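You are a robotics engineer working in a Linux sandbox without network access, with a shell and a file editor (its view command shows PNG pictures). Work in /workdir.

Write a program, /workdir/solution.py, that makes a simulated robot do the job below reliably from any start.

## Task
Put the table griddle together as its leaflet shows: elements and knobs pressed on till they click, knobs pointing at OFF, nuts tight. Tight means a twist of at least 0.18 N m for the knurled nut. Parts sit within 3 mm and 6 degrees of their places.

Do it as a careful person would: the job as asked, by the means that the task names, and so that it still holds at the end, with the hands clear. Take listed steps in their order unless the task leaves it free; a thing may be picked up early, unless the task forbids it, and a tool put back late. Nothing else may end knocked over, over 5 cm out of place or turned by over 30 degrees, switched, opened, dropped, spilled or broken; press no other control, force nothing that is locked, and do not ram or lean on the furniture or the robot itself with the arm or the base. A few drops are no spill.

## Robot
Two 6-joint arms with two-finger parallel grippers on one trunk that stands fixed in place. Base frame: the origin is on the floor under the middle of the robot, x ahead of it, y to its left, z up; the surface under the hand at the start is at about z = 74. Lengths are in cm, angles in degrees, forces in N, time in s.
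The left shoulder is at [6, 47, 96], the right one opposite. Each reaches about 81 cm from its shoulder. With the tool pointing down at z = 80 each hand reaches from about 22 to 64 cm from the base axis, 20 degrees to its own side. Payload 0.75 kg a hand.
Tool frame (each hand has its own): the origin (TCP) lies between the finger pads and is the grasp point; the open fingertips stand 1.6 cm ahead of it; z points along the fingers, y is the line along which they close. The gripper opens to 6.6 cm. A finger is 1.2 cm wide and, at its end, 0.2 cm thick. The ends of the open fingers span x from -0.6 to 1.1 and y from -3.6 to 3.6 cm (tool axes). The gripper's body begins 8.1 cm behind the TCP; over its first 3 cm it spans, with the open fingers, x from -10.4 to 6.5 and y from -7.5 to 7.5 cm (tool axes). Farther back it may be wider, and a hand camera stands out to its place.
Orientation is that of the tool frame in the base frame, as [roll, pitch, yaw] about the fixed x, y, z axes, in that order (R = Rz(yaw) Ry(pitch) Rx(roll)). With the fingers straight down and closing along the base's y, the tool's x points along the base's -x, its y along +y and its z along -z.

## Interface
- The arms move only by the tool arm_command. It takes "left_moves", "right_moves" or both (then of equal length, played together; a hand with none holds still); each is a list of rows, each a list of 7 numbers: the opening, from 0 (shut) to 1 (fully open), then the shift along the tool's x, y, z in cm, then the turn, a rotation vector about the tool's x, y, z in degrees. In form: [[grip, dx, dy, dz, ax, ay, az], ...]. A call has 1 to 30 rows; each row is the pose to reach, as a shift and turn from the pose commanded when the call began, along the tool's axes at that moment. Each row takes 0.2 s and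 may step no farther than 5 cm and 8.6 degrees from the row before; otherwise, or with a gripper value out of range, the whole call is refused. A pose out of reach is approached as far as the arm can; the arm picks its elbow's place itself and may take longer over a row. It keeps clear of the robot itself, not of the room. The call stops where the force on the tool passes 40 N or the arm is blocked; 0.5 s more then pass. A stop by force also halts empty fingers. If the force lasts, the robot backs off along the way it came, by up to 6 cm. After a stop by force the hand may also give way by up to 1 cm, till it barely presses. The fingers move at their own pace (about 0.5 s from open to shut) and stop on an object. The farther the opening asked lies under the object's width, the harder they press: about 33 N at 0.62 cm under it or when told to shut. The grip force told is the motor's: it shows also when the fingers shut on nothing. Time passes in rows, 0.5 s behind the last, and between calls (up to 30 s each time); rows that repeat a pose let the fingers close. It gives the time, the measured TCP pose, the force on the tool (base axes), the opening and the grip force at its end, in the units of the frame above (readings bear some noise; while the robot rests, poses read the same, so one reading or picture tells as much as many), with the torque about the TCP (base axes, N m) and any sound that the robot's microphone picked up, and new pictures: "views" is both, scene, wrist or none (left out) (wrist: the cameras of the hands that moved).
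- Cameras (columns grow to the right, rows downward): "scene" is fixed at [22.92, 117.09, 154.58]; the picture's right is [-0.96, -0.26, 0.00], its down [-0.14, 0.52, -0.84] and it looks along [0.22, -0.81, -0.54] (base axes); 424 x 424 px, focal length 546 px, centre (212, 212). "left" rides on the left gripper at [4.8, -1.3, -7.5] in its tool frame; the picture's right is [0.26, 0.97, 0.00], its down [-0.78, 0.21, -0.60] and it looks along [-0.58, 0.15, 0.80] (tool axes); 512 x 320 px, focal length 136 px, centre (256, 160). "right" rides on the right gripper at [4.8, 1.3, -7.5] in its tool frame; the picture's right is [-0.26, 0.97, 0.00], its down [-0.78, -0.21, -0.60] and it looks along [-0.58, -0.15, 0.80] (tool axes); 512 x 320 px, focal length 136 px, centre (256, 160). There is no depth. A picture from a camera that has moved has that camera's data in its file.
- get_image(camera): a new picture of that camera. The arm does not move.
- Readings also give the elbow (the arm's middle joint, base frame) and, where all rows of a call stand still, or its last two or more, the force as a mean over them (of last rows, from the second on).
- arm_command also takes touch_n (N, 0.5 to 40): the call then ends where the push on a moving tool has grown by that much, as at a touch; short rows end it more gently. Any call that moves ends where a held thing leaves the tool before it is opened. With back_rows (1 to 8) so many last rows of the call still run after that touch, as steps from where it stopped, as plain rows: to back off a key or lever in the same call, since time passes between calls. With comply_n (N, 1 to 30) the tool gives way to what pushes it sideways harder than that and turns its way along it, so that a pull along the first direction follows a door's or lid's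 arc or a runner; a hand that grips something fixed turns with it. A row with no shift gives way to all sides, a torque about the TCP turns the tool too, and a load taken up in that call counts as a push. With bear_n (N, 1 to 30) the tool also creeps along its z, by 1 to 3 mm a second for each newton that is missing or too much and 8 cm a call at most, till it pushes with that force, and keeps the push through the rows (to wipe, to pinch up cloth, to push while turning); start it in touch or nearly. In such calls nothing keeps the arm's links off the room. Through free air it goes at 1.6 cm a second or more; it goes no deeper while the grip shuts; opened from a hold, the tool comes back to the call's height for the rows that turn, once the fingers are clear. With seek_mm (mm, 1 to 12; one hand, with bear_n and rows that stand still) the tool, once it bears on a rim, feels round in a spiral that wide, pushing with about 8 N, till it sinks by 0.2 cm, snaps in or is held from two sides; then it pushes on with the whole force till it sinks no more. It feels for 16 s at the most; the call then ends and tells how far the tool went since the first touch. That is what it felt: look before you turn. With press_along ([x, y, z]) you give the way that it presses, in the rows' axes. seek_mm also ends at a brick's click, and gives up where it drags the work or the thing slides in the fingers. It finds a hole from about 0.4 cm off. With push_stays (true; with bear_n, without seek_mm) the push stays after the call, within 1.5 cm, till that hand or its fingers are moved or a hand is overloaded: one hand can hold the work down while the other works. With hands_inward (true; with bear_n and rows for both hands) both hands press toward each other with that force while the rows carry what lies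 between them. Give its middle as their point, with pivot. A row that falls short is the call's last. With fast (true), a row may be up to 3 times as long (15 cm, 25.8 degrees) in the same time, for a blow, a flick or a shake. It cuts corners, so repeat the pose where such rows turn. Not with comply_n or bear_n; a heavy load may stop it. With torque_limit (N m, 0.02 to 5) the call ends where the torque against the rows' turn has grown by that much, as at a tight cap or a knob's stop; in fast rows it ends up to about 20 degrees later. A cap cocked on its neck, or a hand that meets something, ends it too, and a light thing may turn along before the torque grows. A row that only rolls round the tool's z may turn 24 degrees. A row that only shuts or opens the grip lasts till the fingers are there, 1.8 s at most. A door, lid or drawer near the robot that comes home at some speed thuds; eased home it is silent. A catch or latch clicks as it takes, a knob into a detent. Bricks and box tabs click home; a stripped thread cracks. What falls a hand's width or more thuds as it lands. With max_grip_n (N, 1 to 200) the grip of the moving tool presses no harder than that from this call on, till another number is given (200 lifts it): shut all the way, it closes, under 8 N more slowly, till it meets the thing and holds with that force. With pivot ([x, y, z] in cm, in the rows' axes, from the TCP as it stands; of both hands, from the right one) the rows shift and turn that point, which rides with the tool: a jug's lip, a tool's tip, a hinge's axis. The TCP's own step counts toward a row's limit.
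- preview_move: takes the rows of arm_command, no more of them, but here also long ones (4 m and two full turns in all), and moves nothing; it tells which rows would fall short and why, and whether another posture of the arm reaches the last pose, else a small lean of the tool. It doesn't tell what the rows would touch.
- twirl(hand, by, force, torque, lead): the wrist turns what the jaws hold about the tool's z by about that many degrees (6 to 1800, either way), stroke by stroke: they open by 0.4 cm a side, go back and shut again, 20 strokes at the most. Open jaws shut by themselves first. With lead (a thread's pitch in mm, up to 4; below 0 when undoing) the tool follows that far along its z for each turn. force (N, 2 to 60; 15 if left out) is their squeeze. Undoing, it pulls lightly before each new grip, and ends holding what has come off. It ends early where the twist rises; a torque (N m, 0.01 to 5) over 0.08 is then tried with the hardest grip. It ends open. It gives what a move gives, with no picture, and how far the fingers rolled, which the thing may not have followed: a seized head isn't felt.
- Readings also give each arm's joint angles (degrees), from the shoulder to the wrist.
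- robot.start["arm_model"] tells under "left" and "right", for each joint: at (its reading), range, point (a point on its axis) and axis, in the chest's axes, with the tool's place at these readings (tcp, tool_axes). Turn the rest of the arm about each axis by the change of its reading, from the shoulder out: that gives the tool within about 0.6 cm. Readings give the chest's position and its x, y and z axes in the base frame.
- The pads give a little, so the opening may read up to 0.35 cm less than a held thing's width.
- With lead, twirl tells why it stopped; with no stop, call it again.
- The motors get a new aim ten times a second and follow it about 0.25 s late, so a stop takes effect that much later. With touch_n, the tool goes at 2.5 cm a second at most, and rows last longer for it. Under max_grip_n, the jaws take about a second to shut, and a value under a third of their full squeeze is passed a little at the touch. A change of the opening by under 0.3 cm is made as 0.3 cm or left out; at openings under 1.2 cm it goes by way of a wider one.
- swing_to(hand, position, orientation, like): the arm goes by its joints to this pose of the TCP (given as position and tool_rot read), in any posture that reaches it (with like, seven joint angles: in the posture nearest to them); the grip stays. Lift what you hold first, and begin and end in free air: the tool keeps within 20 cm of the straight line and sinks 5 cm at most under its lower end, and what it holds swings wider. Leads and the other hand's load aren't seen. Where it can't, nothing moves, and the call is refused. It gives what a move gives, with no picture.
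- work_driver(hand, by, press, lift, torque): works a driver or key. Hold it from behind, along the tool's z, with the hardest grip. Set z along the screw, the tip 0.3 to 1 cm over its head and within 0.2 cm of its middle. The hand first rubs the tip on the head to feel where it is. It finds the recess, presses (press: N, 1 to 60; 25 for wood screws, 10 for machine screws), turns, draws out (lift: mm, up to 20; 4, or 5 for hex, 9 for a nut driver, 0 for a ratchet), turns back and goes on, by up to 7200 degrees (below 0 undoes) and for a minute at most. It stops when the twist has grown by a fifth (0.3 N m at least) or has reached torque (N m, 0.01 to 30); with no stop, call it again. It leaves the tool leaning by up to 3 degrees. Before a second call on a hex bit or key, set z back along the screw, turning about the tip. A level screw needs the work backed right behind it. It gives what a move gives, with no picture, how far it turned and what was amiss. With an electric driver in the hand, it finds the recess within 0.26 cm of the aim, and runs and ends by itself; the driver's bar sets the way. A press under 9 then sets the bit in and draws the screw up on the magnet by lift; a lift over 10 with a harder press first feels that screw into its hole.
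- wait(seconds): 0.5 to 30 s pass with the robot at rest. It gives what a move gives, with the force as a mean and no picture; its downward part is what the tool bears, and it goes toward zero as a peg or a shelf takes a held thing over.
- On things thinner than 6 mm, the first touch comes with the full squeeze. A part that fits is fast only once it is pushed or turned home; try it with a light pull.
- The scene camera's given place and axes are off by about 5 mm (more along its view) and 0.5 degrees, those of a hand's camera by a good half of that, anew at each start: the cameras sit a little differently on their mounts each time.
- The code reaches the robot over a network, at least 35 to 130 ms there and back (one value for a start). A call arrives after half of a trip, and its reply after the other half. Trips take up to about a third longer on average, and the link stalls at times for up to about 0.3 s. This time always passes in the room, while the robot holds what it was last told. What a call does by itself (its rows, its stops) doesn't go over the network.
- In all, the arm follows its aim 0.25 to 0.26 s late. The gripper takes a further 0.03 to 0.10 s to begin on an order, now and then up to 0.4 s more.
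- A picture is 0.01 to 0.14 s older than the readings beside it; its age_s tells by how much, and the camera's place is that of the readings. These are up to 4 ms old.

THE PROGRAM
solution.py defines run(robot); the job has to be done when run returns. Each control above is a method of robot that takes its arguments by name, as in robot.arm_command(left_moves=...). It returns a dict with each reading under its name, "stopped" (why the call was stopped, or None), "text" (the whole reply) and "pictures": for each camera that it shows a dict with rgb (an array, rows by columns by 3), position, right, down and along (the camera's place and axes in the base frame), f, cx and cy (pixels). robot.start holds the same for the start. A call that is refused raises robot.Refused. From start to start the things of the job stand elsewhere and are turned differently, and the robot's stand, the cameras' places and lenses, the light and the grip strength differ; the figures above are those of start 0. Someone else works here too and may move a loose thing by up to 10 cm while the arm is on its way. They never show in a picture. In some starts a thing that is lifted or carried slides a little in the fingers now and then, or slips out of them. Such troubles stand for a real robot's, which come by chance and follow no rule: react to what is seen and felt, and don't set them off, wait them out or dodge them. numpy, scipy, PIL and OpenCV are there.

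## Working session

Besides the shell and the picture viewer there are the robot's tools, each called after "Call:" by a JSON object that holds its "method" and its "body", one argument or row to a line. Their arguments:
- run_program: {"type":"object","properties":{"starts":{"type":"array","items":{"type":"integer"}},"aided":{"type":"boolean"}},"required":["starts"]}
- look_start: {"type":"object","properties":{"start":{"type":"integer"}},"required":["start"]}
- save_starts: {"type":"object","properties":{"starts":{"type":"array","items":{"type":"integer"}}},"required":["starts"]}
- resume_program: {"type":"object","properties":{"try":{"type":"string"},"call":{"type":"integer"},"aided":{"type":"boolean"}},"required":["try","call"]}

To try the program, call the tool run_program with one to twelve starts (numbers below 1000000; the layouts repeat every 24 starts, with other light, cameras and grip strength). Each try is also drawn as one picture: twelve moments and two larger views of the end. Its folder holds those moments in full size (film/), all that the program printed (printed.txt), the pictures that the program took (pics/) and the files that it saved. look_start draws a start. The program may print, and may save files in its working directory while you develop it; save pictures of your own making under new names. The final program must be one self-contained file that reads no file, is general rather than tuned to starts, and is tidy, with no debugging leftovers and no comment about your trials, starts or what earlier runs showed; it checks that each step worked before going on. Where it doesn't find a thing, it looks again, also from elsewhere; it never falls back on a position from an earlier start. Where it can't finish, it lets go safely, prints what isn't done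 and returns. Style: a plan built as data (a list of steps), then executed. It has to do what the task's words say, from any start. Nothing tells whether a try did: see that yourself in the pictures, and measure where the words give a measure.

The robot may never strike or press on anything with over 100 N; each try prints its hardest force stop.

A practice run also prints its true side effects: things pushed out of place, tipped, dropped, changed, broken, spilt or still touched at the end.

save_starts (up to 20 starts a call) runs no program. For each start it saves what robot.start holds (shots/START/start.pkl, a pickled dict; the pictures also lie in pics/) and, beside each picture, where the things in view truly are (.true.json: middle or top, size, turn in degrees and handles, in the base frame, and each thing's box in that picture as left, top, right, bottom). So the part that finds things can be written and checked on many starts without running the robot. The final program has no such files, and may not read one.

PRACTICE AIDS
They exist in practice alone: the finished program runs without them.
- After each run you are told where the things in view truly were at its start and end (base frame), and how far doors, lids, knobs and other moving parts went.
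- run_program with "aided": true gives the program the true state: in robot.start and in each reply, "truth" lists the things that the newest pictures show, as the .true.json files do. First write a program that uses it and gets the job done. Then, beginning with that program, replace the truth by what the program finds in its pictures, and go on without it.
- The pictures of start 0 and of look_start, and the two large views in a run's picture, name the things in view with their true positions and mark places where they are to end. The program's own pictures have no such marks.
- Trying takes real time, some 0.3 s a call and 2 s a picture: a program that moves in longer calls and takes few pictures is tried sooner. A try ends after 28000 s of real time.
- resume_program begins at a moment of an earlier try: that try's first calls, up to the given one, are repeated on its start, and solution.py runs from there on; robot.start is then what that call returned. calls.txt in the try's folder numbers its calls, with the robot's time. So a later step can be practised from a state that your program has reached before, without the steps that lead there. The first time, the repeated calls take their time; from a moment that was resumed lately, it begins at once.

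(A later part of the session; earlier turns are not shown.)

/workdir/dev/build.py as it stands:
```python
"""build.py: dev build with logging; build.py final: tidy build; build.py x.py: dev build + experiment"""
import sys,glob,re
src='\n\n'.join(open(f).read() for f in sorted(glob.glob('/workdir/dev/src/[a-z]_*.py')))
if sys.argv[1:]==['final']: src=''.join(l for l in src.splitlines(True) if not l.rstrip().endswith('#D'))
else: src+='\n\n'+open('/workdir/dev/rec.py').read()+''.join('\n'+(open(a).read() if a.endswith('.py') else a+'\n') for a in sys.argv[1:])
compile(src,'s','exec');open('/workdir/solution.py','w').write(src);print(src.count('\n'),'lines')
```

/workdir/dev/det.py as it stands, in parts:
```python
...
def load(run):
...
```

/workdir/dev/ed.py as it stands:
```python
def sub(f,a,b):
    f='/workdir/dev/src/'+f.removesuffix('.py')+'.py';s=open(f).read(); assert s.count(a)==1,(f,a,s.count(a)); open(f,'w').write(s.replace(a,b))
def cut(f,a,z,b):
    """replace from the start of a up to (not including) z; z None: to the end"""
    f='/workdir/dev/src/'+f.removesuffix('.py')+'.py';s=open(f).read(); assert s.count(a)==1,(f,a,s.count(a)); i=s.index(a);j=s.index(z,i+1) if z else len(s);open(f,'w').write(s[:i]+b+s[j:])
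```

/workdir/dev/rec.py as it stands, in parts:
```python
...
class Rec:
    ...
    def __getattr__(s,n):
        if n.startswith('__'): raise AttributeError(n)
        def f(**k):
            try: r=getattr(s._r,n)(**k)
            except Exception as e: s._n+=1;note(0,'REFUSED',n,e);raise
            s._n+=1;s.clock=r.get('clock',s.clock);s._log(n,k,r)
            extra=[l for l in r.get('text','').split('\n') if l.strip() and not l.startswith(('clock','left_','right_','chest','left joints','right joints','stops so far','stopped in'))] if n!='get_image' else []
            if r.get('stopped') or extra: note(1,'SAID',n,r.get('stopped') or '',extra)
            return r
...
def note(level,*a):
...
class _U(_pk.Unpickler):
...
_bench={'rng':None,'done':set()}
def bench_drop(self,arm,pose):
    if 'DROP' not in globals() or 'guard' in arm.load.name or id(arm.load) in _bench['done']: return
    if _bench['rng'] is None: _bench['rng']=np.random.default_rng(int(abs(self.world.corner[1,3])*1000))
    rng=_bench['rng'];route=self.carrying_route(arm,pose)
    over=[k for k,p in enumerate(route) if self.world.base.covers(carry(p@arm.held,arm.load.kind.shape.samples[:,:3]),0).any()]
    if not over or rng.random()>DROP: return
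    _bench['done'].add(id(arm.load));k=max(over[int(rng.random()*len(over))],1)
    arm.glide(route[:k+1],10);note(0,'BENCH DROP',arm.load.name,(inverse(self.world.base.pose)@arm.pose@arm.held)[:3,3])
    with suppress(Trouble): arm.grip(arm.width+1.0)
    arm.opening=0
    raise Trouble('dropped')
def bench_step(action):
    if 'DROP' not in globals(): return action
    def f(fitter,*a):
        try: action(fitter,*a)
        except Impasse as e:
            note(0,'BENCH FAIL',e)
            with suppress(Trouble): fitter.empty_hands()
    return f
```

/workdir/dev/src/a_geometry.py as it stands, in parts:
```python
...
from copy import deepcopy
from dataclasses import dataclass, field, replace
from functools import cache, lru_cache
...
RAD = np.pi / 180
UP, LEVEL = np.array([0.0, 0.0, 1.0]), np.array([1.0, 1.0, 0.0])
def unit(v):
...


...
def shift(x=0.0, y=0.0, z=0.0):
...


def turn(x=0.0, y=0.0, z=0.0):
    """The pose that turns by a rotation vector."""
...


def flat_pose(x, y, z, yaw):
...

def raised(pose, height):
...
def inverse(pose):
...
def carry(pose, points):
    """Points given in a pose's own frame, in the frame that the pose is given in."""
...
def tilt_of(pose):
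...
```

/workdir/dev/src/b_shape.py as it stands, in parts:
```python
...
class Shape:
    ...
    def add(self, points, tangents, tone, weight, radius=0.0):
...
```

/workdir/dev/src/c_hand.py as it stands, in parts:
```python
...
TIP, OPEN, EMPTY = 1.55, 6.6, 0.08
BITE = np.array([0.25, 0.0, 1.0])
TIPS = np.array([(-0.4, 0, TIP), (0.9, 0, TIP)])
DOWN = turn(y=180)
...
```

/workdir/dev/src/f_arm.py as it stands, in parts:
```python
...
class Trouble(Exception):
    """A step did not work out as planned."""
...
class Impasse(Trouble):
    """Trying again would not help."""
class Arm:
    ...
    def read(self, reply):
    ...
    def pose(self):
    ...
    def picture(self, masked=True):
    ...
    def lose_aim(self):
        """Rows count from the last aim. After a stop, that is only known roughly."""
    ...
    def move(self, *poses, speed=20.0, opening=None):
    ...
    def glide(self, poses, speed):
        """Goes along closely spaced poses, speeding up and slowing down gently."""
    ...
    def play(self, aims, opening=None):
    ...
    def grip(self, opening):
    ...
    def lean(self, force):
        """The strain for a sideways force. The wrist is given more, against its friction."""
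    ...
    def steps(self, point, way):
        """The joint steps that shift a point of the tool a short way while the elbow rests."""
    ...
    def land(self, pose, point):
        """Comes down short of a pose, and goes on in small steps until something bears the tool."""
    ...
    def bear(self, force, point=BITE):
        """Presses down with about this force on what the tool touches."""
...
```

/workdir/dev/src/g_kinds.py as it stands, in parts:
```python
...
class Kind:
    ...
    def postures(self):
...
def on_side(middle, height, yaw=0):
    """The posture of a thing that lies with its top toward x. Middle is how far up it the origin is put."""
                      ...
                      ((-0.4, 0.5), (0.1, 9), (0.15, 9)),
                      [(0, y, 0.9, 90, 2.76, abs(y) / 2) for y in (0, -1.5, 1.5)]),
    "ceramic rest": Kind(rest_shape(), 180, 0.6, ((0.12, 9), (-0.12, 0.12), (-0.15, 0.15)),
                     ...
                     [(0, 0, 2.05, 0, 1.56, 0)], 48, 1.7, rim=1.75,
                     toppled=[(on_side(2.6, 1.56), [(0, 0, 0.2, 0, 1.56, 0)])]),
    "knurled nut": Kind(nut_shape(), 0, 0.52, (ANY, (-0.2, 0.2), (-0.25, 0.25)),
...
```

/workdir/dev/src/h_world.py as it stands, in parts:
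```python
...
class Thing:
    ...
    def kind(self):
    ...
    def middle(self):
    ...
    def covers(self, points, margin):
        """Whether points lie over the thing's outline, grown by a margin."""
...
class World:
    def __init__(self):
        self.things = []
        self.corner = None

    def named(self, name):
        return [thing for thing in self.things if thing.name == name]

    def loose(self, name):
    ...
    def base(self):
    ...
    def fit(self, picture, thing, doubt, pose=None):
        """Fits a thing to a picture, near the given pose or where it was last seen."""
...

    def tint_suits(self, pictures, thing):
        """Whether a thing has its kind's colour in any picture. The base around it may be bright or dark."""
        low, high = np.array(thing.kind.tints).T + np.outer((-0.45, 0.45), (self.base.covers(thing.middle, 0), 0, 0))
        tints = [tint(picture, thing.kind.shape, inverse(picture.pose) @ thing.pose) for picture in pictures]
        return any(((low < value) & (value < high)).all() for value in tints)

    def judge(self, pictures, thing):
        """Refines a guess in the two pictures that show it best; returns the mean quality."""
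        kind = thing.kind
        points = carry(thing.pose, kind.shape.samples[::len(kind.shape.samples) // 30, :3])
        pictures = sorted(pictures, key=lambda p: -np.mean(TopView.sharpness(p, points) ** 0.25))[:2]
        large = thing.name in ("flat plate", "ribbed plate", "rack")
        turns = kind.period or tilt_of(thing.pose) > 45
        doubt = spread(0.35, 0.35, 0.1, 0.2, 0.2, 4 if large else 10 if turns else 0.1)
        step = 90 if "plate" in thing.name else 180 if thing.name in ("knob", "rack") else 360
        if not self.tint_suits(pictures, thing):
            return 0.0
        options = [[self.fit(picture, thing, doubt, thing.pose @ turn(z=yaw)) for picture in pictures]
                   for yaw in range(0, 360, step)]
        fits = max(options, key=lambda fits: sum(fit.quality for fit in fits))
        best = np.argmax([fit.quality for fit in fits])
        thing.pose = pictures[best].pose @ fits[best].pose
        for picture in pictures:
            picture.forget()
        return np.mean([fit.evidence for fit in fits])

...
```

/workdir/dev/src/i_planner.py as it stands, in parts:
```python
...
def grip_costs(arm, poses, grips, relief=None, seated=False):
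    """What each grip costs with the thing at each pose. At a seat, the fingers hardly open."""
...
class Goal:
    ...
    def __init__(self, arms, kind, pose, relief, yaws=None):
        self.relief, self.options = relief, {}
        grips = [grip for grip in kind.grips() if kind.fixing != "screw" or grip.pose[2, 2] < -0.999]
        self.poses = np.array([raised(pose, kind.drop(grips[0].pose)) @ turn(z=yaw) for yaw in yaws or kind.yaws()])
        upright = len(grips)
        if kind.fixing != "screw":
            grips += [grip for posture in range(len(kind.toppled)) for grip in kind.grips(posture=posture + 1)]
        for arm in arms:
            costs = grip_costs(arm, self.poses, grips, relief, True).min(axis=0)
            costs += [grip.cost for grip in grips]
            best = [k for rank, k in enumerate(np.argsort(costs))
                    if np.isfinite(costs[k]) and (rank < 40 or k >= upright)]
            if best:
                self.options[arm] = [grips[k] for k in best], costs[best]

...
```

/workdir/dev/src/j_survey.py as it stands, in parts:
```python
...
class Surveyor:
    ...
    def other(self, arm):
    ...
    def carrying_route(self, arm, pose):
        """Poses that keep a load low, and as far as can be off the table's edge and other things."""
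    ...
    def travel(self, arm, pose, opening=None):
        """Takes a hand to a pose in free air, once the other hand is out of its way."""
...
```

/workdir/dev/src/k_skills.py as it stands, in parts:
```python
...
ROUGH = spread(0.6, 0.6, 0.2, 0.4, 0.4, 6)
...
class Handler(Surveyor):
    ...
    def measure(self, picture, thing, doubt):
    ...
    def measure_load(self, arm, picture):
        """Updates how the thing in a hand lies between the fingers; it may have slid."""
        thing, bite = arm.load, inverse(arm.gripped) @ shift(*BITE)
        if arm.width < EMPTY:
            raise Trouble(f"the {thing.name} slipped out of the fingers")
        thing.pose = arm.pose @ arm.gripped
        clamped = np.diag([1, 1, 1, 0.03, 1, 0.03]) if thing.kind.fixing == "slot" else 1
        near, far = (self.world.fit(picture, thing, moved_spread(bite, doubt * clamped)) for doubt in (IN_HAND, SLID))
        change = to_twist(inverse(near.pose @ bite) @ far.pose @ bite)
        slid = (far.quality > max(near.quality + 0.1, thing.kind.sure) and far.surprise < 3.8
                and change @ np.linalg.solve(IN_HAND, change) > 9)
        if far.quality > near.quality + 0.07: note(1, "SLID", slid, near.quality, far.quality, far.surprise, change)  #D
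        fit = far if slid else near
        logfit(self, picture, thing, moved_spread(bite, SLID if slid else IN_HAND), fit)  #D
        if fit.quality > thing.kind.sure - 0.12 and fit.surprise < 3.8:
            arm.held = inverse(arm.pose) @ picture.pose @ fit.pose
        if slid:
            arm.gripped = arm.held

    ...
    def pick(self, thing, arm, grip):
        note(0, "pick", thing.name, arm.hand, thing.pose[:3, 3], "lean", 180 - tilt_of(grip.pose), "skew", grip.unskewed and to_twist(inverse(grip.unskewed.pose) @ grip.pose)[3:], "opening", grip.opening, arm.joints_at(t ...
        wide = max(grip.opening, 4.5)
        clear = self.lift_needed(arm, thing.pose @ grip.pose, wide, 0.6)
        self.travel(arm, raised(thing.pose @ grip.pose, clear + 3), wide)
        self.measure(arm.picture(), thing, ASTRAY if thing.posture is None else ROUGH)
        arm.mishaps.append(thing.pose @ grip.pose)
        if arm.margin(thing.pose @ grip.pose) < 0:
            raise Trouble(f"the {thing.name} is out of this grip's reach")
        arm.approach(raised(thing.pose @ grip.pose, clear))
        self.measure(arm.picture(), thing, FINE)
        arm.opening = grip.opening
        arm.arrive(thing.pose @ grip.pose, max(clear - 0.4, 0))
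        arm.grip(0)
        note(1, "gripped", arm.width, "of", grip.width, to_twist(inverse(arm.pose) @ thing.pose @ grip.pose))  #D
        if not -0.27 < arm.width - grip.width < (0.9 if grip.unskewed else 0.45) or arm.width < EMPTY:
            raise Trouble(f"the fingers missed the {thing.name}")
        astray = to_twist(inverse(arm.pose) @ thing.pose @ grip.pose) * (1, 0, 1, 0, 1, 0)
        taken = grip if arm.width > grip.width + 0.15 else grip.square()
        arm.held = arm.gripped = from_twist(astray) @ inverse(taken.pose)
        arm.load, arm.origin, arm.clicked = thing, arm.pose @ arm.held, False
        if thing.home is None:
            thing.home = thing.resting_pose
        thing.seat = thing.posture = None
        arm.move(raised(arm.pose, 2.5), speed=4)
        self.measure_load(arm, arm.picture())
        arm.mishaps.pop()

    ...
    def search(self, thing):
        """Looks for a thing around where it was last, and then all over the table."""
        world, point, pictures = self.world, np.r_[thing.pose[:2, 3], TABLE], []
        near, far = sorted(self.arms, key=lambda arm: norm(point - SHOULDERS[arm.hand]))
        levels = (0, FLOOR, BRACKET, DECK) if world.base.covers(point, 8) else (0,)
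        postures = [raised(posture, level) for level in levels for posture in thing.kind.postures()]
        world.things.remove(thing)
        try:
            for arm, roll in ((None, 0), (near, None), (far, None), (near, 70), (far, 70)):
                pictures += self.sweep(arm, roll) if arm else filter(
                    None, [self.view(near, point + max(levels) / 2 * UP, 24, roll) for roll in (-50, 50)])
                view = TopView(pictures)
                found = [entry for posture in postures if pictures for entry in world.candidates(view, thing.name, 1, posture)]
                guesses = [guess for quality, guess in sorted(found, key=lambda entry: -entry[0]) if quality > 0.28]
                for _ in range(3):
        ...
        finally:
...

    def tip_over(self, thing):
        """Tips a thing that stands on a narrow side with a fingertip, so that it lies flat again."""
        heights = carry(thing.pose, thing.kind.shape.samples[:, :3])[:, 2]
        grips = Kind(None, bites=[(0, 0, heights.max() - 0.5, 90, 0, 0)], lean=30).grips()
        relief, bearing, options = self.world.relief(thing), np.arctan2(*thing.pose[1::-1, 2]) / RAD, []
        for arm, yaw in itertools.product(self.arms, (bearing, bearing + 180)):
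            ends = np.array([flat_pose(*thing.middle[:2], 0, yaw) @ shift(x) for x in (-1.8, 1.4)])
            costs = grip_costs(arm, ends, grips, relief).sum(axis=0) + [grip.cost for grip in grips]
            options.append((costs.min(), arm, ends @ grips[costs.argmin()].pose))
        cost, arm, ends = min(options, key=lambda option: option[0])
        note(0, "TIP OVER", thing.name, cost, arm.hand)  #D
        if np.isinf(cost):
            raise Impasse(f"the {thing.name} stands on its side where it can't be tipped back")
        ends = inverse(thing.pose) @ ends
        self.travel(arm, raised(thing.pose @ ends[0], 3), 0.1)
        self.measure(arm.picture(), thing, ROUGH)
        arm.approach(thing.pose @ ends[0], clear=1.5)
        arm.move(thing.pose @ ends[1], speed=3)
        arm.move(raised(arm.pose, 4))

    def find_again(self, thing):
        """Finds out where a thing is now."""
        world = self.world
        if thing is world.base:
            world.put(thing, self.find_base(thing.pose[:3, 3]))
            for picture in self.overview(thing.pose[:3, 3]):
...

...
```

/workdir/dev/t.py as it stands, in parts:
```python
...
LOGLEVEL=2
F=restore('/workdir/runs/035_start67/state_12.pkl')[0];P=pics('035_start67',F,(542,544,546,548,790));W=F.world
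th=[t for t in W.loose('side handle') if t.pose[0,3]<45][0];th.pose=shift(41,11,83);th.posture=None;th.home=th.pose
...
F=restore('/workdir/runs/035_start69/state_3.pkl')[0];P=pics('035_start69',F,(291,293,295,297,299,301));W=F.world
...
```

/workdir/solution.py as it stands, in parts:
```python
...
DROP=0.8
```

```bash
cd /workdir/dev; cat > e.py <<'E'
from ed import *
sub('a_geometry','dataclass, field, replace','dataclass, field')
cut('k_skills','    def tip_over(self, thing):','    def find_again','''    def tip_over(self, thing):
        """Rolls a thing over the edge it stands on, with a fingertip pressed on its top."""
        relief, bearing, options = self.world.relief(thing), np.arctan2(*thing.pose[1::-1, 2]) / RAD, []
        grips = Kind(None, bites=[(0, 0, 0, 90, 0, 0)], lean=30).grips()
        for arm, way in itertools.product(self.arms, range(0, 360, 45 if tilt_of(thing.pose) > 135 else 180)):
            frame = flat_pose(*thing.middle[:2], 0, bearing + way)
            x, _, z = carry(inverse(frame) @ thing.pose, thing.kind.shape.samples[:, :3]).T
            edge, touch = np.array([x.max(), 0, z.min()]), np.array([x[z > z.max() - 0.3].max() - 0.3, 0, z.max()])
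            arc = np.array([frame @ shift(*edge + carry(turn(y=angle), touch - edge)) for angle in range(0, 66, 5)])
            costs = grip_costs(arm, arc[[0, -1]], grips, relief, True).sum(axis=0) + [grip.cost for grip in grips]
            options.append((costs.min() + 3 * (way != 180), arm, arc @ grips[costs.argmin()].pose))
        cost, arm, arc = min(options, key=lambda option: option[0])
        note(0, "TIP OVER", thing.name, cost, arm.hand)  #D
        if np.isinf(cost):
            raise Impasse(f"the {thing.name} has fallen so that it can't be turned back")
        start, ways = inverse(thing.pose) @ arc[0], (arc - arc[0])[:, :3, 3]
        self.travel(arm, raised(arc[0], 3), 4.5)
        self.measure(arm.picture(), thing, ROUGH)
        arm.opening = 0
        arm.land(thing.pose @ start, BITE)
        arm.bear(3)
        arm.play([arm.aim + arm.steps(BITE, way) + arm.lean(3 * unit(ways[-1] * LEVEL)) for way in ways])
        arm.move(shift(*ways[-1] * LEVEL / 2) @ raised(arm.pose, 4), speed=6)

''')
sub('k_skills','''if world.base.covers(point, 8) else (0,)''','''if world.base.covers(point, 8) and "plate" not in thing.name else (0,)''')
sub('g_kinds','''toppled=[(on_side(2.6, 1.56), [(0, 0, 0.2, 0, 1.56, 0)])]),''','''toppled=[(on_side(2.6, 1.56), [(0, 0, 0.2, 0, 1.56, 0)]), (shift(z=3.15) @ DOWN, [])]),''')
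sub('g_kinds','''for y in (0, -1.5, 1.5)]),''','''for y in (0, -1.5, 1.5)],
                      toppled=[(on_side(1.05, 2.76), [])]),''')
sub('h_world','''        self.corner = None

''','''        self.corner = None
        self.phantoms = []  # things that seemed to be there, until the fingers closed on nothing

''')
sub('h_world','''    def tint_suits(self, pictures, thing):
        """Whether a thing has its kind's colour in any picture. The base around it may be bright or dark."""
''','''    def credit(self, pictures, thing):
        """How far to trust a guess: not at all if its colour is wrong, and less where the fingers found nothing."""
''')
sub('h_world','''        return any(((low < value) & (value < high)).all() for value in tints)
''','''        misses = sum(other.name == thing.name and other.covers(thing.middle, 0) for other in self.phantoms)
        return any(((low < value) & (value < high)).all() for value in tints) * 0.88 ** misses
''')
sub('h_world','''        if not self.tint_suits(pictures, thing):
''','''        credit = self.credit(pictures, thing)
        if not credit:
''')
sub('h_world','return np.mean([fit.evidence for fit in fits])','return credit * np.mean([fit.evidence for fit in fits])')
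sub('h_world','self.tint_suits(pictures, thing)','self.credit(pictures, thing)')
sub('k_skills','''        if not -0.27 < arm.width''','''        if arm.width < EMPTY:
            self.world.phantoms.append(Thing(thing.name, thing.pose))
        if not -0.27 < arm.width''')
sub('i_planner','''    for arm in arms:
        here = grip_costs(arm, [thing.pose]''','''    for arm in arms if grips else ():
        here = grip_costs(arm, [thing.pose]''')
s=open('rec.py').read()
i=s.index("    rng=_bench['rng'];route=");j=s.index("def bench_step")
s=s[:i]+'''    rng=_bench['rng'];route=self.carrying_route(arm,pose);got=[]
    arm.play=got.append;arm.glide(route,10);del arm.play
    k=int(rng.integers(2,11)) if rng.random()<0.85 else int(rng.integers(2,26))
    if rng.random()>DROP or k+3>len(got[0]): return
    _bench['done'].add(id(arm.load));_bench['open']=(arm.hand,k-1,min((arm.width+0.5)/OPEN,1))
    with suppress(Trouble): arm.play(got[0][:k+3])
    arm.lose_aim();note(0,'BENCH DROP',arm.load.name,k,(arm.pose@arm.held)[:3,3],(inverse(self.world.base.pose)@arm.pose@arm.held)[:2,3])
    raise Trouble('dropped')
'''+s[j:]
s=s.replace('''        def f(**k):
            try:''','''        def f(**k):
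            if n=='arm_command' and 'open' in _bench:
                h,row,g=_bench.pop('open')
                for r in k[h+'_moves'][row:]: r[0]=g
            try:''')
open('rec.py','w').write(s)
E
python e.py; grep -n "tint_suits" src/*.py *.py | cut -c1-80; python build.py DROP=0.7; sed -i 's/^W=F.world/&/; s/W=F.world$/W=F.world;W.phantoms=[]/' t.py; cat >> t.py <<'E'
for name,k in (('ceramic rest',1),('lock pin',2),('pin block',1)):
    th=W.loose(name)[-1];th.posture=th.kind.postures()[k];th.pose=th.pose@th.posture
    F.travel=lambda arm,p,o:print(p[:3,3],th.middle);F.measure=lambda *a:0
    for a in F.arms:
        a.picture=lambda:0;a.land=lambda p,q:print('land',carry(p,TIPS));a.bear=lambda f:0;a.play=lambda x:print(np.array(x)[[0,-1]]-x[0]);a.move=lambda *a,**k:0
    F.tip_over(th)
E
python t.py 2>&1 | tail -20 | cut -c1-160
```

```text
e.py:38:sub('h_world','''    def tint_suits(self, pictures, thing):
e.py:47:sub('h_world','''        if not self.tint_suits(pictures, thing):
e.py:52:sub('h_world','self.tint_suits(pictures, thing)','self.credit(pictures, 
2879 lines
 [ 0.01  0.4   0.92  2.2 ]
 [ 0.    0.    0.    1.  ]]
TIP OVER ceramic rest 0.47 right
[ 41.73 -10.49  83.52] [ 41.66 -10.81  76.84]
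land [[ 42.27 -10.35  79.02]
 [ 41.02 -10.67  78.88]]
[[ 0.    0.    0.    0.    0.    0.  ]
 [ 4.27  3.61  0.   -3.09 -8.54  6.75]]
TIP OVER lock pin 0.23 left
[38.37 17.13 81.5 ] [38.45 17.37 75.27]
land [[38.2  16.77 76.95]
 [38.76 17.94 76.95]]
[[ 0.    0.    0.    0.    0.    0.  ]
 [ 3.62  2.33  0.   -0.02  7.65  3.6 ]]
TIP OVER pin block 2.2 left
[65.77 22.33 81.55] [66.24 23.1  75.38]
land [[66.86 22.07 77.41]
 [65.77 22.33 76.76]]
[[ 0.    0.    0.    0.    0.    0.  ]
 [-6.21  3.18  0.    0.07  2.15 -6.23]]
```

Call:
{"method": "run_program", "body": {
  "starts": [2,9,10,13],
  "aided": true
}}

```text
start 2: the program ran to its end; ended at 5586 s after 2942 calls; force stops 7, the hardest at 42 N; side effects: none; picture: runs/037_start2/film.png
truly, at the start (base frame, cm): griddle base middle [53.0, -0.5, 77.5], turned -86.0 degrees; long splash guard middle [44.0, -37.9, 77.7], turned 1.0 degrees; grease cup middle [30.2, -17.5, 75.4], turned 128.0 degrees; ceramic rest middle [62.5, -24.4, 74.6], turned 140.0 degrees; ribbed plate middle [33.5, 25.6, 75.3], turned -84.0 degrees; lock pin middle [37.6, -22.6, 75.5], turned 143.0 degrees; side handle middle [32.1, 39.6, 74.7], turned -122.0 degrees; short splash guard middle [36.4, -41.3, 77.7], turned 1.0 degrees; ceramic rest middle [75.0, -30.2, 74.6], turned 141.0 degrees; flat plate middle [50.6, 27.8, 75.3], turned -86.0 degrees; lock pin middle [37.1, 7.8, 75.5], turned 47.0 degrees; side handle middle [46.5, 37.6, 74.7], turned -91.0 degrees; short splash guard middle [51.8, -41.0, 77.7], turned 1.0 degrees; heating element middle [29.9, -27.4, 74.7], turned 0.0 degrees; knurled nut middle [57.8, 41.6, 74.6], turned 160.0 degrees; heating element middle [47.3, -29.2, 74.7], turned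 -98.0 degrees
truly, at the end (base frame, cm): griddle base middle [52.9, -0.5, 77.5], turned -86.0 degrees; long splash guard middle [44.0, -38.0, 77.7], turned 1.0 degrees; grease cup middle [46.4, -11.1, 79.8], turned 94.0 degrees; ribbed plate middle [54.6, 5.9, 80.5], turned -86.0 degrees; lock pin middle [37.7, -32.8, 74.8], turned 65.0 degrees; side handle middle [53.8, 15.6, 79.1], turned 94.0 degrees; short splash guard middle [55.7, -13.7, 82.2], turned 4.0 degrees; ceramic rest middle [51.7, -7.0, 76.8], turned -86.0 degrees; flat plate middle [48.8, 21.7, 75.3], turned -68.0 degrees; side handle middle [55.9, -16.3, 79.1], turned 94.0 degrees; short splash guard middle [51.8, -41.1, 77.7], turned 1.0 degrees; heating element middle [54.7, -6.7, 78.1], turned -87.0 degrees; knurled nut middle [53.8, 15.6, 80.4], turned 65.0 degrees; control knob middle [45.5, -3.1, 81.2], turned -86.0 degrees; control knob middle [70.7, 29.7, 75.7], turned -80.0 degrees; control knob middle [36.1, 12.2, 75.2], turned -114.0 degrees
Trying again: dropped
Trying again: dropped
Trying again: the knob is not seen where it should be
Trying again: dropped
Trying again: dropped
Trying again: dropped
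Trying again: the fingers missed the knob
Trying again: dropped
Trying again: dropped
Trying again: dropped
Trying again: the fingers missed the knob
Trying again: the fingers missed the knob
Trying again: the arm stopped (stopped in row 3 (left hand): the force on the tool passed its limit at 40 N (the readings are from after the stop); the commanded pose is now the measured one)
Trying again: dropped
Trying again: the lock pin is not seen where it should be
Trying again: the lock pin is not seen where it should be
Trying again: dropped
Trying again: the lock pin does not sit right
Trying again: the arm stopped (stopped in row 5 (left hand): the force on the tool passed its limit at 40 N (the readings are from after the stop); the commanded pose is now the measured one)
Trying again: dropped
Trying again: dropped
Trying again: the side handle is not seen where it should be
Trying again: dropped
Trying again: dropped
Trying again: dropped
Trying again: the knob is not seen where it should be
Trying again: the arm stopped (stopped in row 4 (left hand): the force on the tool passed its limit at 40 N (the readings are from after the stop); the commanded pose is now the measured one)
Trying again: the arm stopped (stopped in row 4 (left hand): the force on the tool passed its limit at 40 N (the readings are from after the stop); the commanded pose is now the measured one)
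Trying again: the arm stopped (stopped in row 4 (left hand): the force on the tool passed its limit at 40 N (the readings are from after the stop); the commanded pose is now the measured one)
Trying again: the arm stopped (stopped in row 5 (left hand): the force on the tool passed its limit at 40 N (the readings are from after the stop); the commanded pose is now the measured one)
Trying again: the arm stopped (stopped in row 4 (left hand): the force on the tool passed its limit at 42 N (the readings are from after the stop); the commanded pose is now the measured one)
Trying again: the knob is not seen where it should be

start 9: the program ran to its end; ended at 2824 s after 1560 calls; force stops 0; side effects: none; picture: runs/037_start9/film.png
truly, at the start (base frame, cm): griddle base middle [53.2, -0.4, 77.5], turned -90.0 degrees; long splash guard middle [43.9, -35.4, 77.7], turned 0.0 degrees; grease cup middle [35.4, -15.8, 75.4], turned -27.0 degrees; ceramic rest middle [26.8, -37.4, 74.6], turned 79.0 degrees; ribbed plate middle [33.0, 25.5, 75.3], turned -90.0 degrees; lock pin middle [39.6, 7.5, 75.5], turned 43.0 degrees; side handle middle [30.9, 37.5, 74.7], turned -61.0 degrees; short splash guard middle [36.2, -38.6, 77.7], turned 0.0 degrees; ceramic rest middle [68.5, -27.9, 74.6], turned 28.0 degrees; flat plate middle [50.3, 25.1, 75.3], turned -88.0 degrees; lock pin middle [34.8, 2.4, 75.5], turned 168.0 degrees; side handle middle [47.0, 38.5, 74.7], turned -18.0 degrees; short splash guard middle [51.6, -38.6, 77.7], turned 0.0 degrees; heating element middle [32.7, -26.4, 74.7], turned -90.0 degrees; knurled nut middle [60.0, 37.3, 74.6], turned 147.0 degrees; heating element middle [45.1, -27.2, 74.7], turned 90.0 degrees
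truly, at the end (base frame, cm): griddle base middle [53.1, -0.5, 77.5], turned -90.0 degrees; long splash guard middle [43.9, -35.4, 77.7], turned 0.0 degrees; grease cup middle [46.0, -10.4, 79.8], turned -90.0 degrees; ceramic rest middle [26.8, -37.4, 74.6], turned 79.0 degrees; ribbed plate middle [55.2, 5.8, 80.5], turned -90.0 degrees; lock pin middle [60.7, -6.8, 79.7], turned 12.0 degrees; side handle middle [55.2, 15.5, 79.1], turned -89.0 degrees; short splash guard middle [55.1, -13.9, 81.5], turned 0.0 degrees; ceramic rest middle [41.4, -0.7, 74.6], turned 99.0 degrees; flat plate middle [55.2, -6.8, 80.5], turned -89.0 degrees; lock pin middle [60.8, 5.7, 79.7], turned -145.0 degrees; side handle middle [55.1, -16.5, 79.1], turned 90.0 degrees; short splash guard middle [51.6, -38.5, 77.7], turned 0.0 degrees; knurled nut middle [55.2, 15.5, 80.4], turned 118.0 degrees; heating element middle [52.4, -26.0, 74.7], turned 49.0 degrees; knurled nut middle [55.1, -16.5, 80.4], turned -159.0 degrees
Trying again: dropped
Trying again: dropped
Trying again: dropped
Trying again: dropped
Trying again: the fingers missed the ceramic rest
Trying again: dropped
Trying again: dropped
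Trying again: dropped
Trying again: dropped
Trying again: dropped
Trying again: dropped
Trying again: dropped
Trying again: dropped
Trying again: the knob is not seen where it should be
Trying again: the knob is not seen where it should be
Trying again: dropped
Trying again: the knob is not seen where it should be

start 10: the program ran to its end; ended at 2821 s after 1502 calls; force stops 0; side effects: none; picture: runs/037_start10/film.png
truly, at the start (base frame, cm): griddle base middle [51.4, 7.8, 77.5], turned -93.0 degrees; long splash guard middle [41.1, -25.5, 77.7], turned 0.0 degrees; grease cup middle [28.0, -4.0, 75.4], turned 94.0 degrees; ceramic rest middle [58.4, -17.4, 74.6], turned 48.0 degrees; ribbed plate middle [33.7, 36.4, 75.3], turned -101.0 degrees; lock pin middle [35.6, 3.4, 75.5], turned -162.0 degrees; side handle middle [34.1, 47.4, 74.7], turned -89.0 degrees; short splash guard middle [33.4, -28.7, 77.7], turned 0.0 degrees; ceramic rest middle [69.3, -18.8, 74.6], turned 64.0 degrees; flat plate middle [49.8, 37.0, 75.3], turned -89.0 degrees; lock pin middle [36.7, -3.6, 75.5], turned -75.0 degrees; side handle middle [51.8, 49.2, 74.7], turned -71.0 degrees; short splash guard middle [48.8, -28.7, 77.7], turned 0.0 degrees; heating element middle [31.8, -16.5, 74.7], turned 76.0 degrees; knurled nut middle [67.5, 37.7, 74.6], turned 125.0 degrees; heating element middle [45.0, -17.1, 74.7], turned -93.0 degrees
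truly, at the end (base frame, cm): griddle base middle [52.4, 4.0, 77.5], turned -80.0 degrees; long splash guard middle [61.3, 5.4, 81.5], turned 100.0 degrees; grease cup middle [47.0, -7.0, 79.8], turned 100.0 degrees; ribbed plate middle [53.3, 10.5, 80.5], turned -80.0 degrees; lock pin middle [58.8, 11.4, 79.7], turned -89.0 degrees; side handle middle [51.8, 20.1, 79.1], turned -80.0 degrees; short splash guard middle [52.2, 17.5, 81.5], turned -170.0 degrees; flat plate middle [55.4, -2.0, 80.5], turned -80.0 degrees; lock pin middle [60.9, -1.0, 79.7], turned -151.0 degrees; short splash guard middle [56.6, -8.8, 81.5], turned 9.0 degrees; knurled nut middle [51.8, 20.1, 80.4], turned -142.0 degrees; control knob middle [45.3, 0.7, 81.2], turned -82.0 degrees; control knob middle [43.4, 12.1, 81.2], turned -80.0 degrees; bun base middle [31.5, -47.0, 75.2], turned 90.0 degrees; bun top middle [31.5, -38.6, 75.6], turned 90.0 degrees; bun base middle [39.8, -47.0, 75.2], turned 160.0 degrees
Trying again: dropped
Trying again: dropped
Trying again: dropped
Trying again: the fingers missed the heating element
Trying again: the fingers missed the heating element
Trying again: dropped
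Trying again: dropped
Trying again: dropped
Trying again: the lock pin is not seen where it should be
Trying again: dropped
Trying again: the lock pin is not seen where it should be
Trying again: dropped
Trying again: dropped
Trying again: dropped
Trying again: dropped
Trying again: dropped

start 13: the program ran to its end; ended at 3142 s after 1700 calls; force stops 1, the hardest at 40 N; side effects: tg pin block was pushed out of place; picture: runs/037_start13/film.png
truly, at the start (base frame, cm): griddle base middle [54.0, 0.5, 77.5], turned -91.0 degrees; long splash guard middle [53.1, -36.1, 77.7], turned -9.0 degrees; grease cup middle [36.7, -11.5, 75.4], turned 98.0 degrees; ceramic rest middle [54.2, -27.1, 74.6], turned -93.0 degrees; ribbed plate middle [34.4, 26.5, 75.3], turned -83.0 degrees; lock pin middle [56.4, -20.3, 75.5], turned -81.0 degrees; side handle middle [36.9, 37.9, 74.7], turned -89.0 degrees; short splash guard middle [45.0, -38.1, 77.7], turned -9.0 degrees; ceramic rest middle [61.7, -26.0, 74.6], turned -133.0 degrees; flat plate middle [50.2, 26.5, 75.3], turned -87.0 degrees; lock pin middle [27.1, -18.7, 75.5], turned 94.0 degrees; side handle middle [68.9, 37.6, 74.7], turned -30.0 degrees; short splash guard middle [60.2, -40.4, 77.7], turned -9.0 degrees; heating element middle [30.8, -29.0, 74.7], turned -92.0 degrees; knurled nut middle [65.2, 27.7, 74.6], turned 75.0 degrees; heating element middle [46.7, -26.2, 74.7], turned -91.0 degrees
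truly, at the end (base frame, cm): griddle base middle [37.9, -3.8, 77.5], turned -76.0 degrees; long splash guard middle [46.6, -1.6, 81.5], turned 104.0 degrees; grease cup middle [33.4, -15.2, 79.8], turned 104.0 degrees; ceramic rest middle [52.7, -21.5, 74.6], turned -89.0 degrees; ribbed plate middle [38.3, 2.8, 80.5], turned -76.0 degrees; lock pin middle [43.6, 4.1, 79.7], turned 13.0 degrees; side handle middle [35.9, 12.1, 79.1], turned 104.0 degrees; short splash guard middle [36.7, 9.5, 81.5], turned -166.0 degrees; ceramic rest middle [54.8, -26.3, 74.6], turned -154.0 degrees; flat plate middle [41.3, 28.4, 75.3], turned -78.0 degrees; lock pin middle [58.3, -16.5, 74.8], turned -158.0 degrees; side handle middle [52.6, 5.5, 74.7], turned -127.0 degrees; short splash guard middle [43.1, -16.2, 81.5], turned 14.0 degrees; heating element middle [40.8, -9.5, 78.1], turned -76.0 degrees; knurled nut middle [47.9, 24.6, 75.2], turned 85.0 degrees; knurled nut middle [70.7, 26.8, 74.6], turned 120.0 degrees
stopped (stopped in row 7 (right hand): the held thing left the tool; the commanded pose is now the measured one)
Trying again: the arm stopped (stopped in row 4 (right hand): the held thing left the tool; the commanded pose is now the measured one)
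Trying again: the ceramic rest is not seen where it should be
Trying again: the fingers missed the ceramic rest
Trying again: the fingers missed the ceramic rest
Trying again: the ceramic rest is not seen where it should be
Trying again: dropped
Trying again: the hand does not get to its place
Trying again: dropped
Trying again: dropped
Trying again: something lies at the spot that was chosen
Trying again: something lies at the spot that was chosen
Trying again: something lies at the spot that was chosen
Trying again: something lies at the spot that was chosen
Trying again: something lies at the spot that was chosen
Trying again: something lies at the spot that was chosen
Trying again: something lies at the spot that was chosen
Trying again: something lies at the spot that was chosen
Trying again: something lies at the spot that was chosen
Trying again: something lies at the spot that was chosen
Trying again: something lies at the spot that was chosen
Trying again: dropped
Trying again: something lies at the spot that was chosen
Trying again: something lies at the spot that was chosen
Trying again: something lies at the spot that was chosen
Trying again: something lies at the spot that was chosen
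Trying again: something lies at the spot that was chosen
Trying again: something lies at the spot that was chosen
Trying again: something lies at the spot that was chosen
Trying again: something lies at the spot that was chosen
Trying again: something lies at the spot that was chosen
Trying again: something lies at the spot that was chosen
Trying again: something lies at the spot that was chosen
Trying again: the side handle is not seen where it should be
Trying again: the arm stopped (stopped in row 18 (left hand): the held thing left the tool; the commanded pose is now the measured one)
Trying again: dropped
Trying again: dropped
Trying again: the fingers missed the side handle
Trying again: dropped
Trying again: the arm stopped (stopped in row 1 (left hand): the force on the tool passed its limit at 40 N (the readings are from after the stop); the commanded pose is now the measured one)
Trying again: the knurled nut is not seen where it should be
Trying again: the grease cup does not sit right
Trying again: dropped
```

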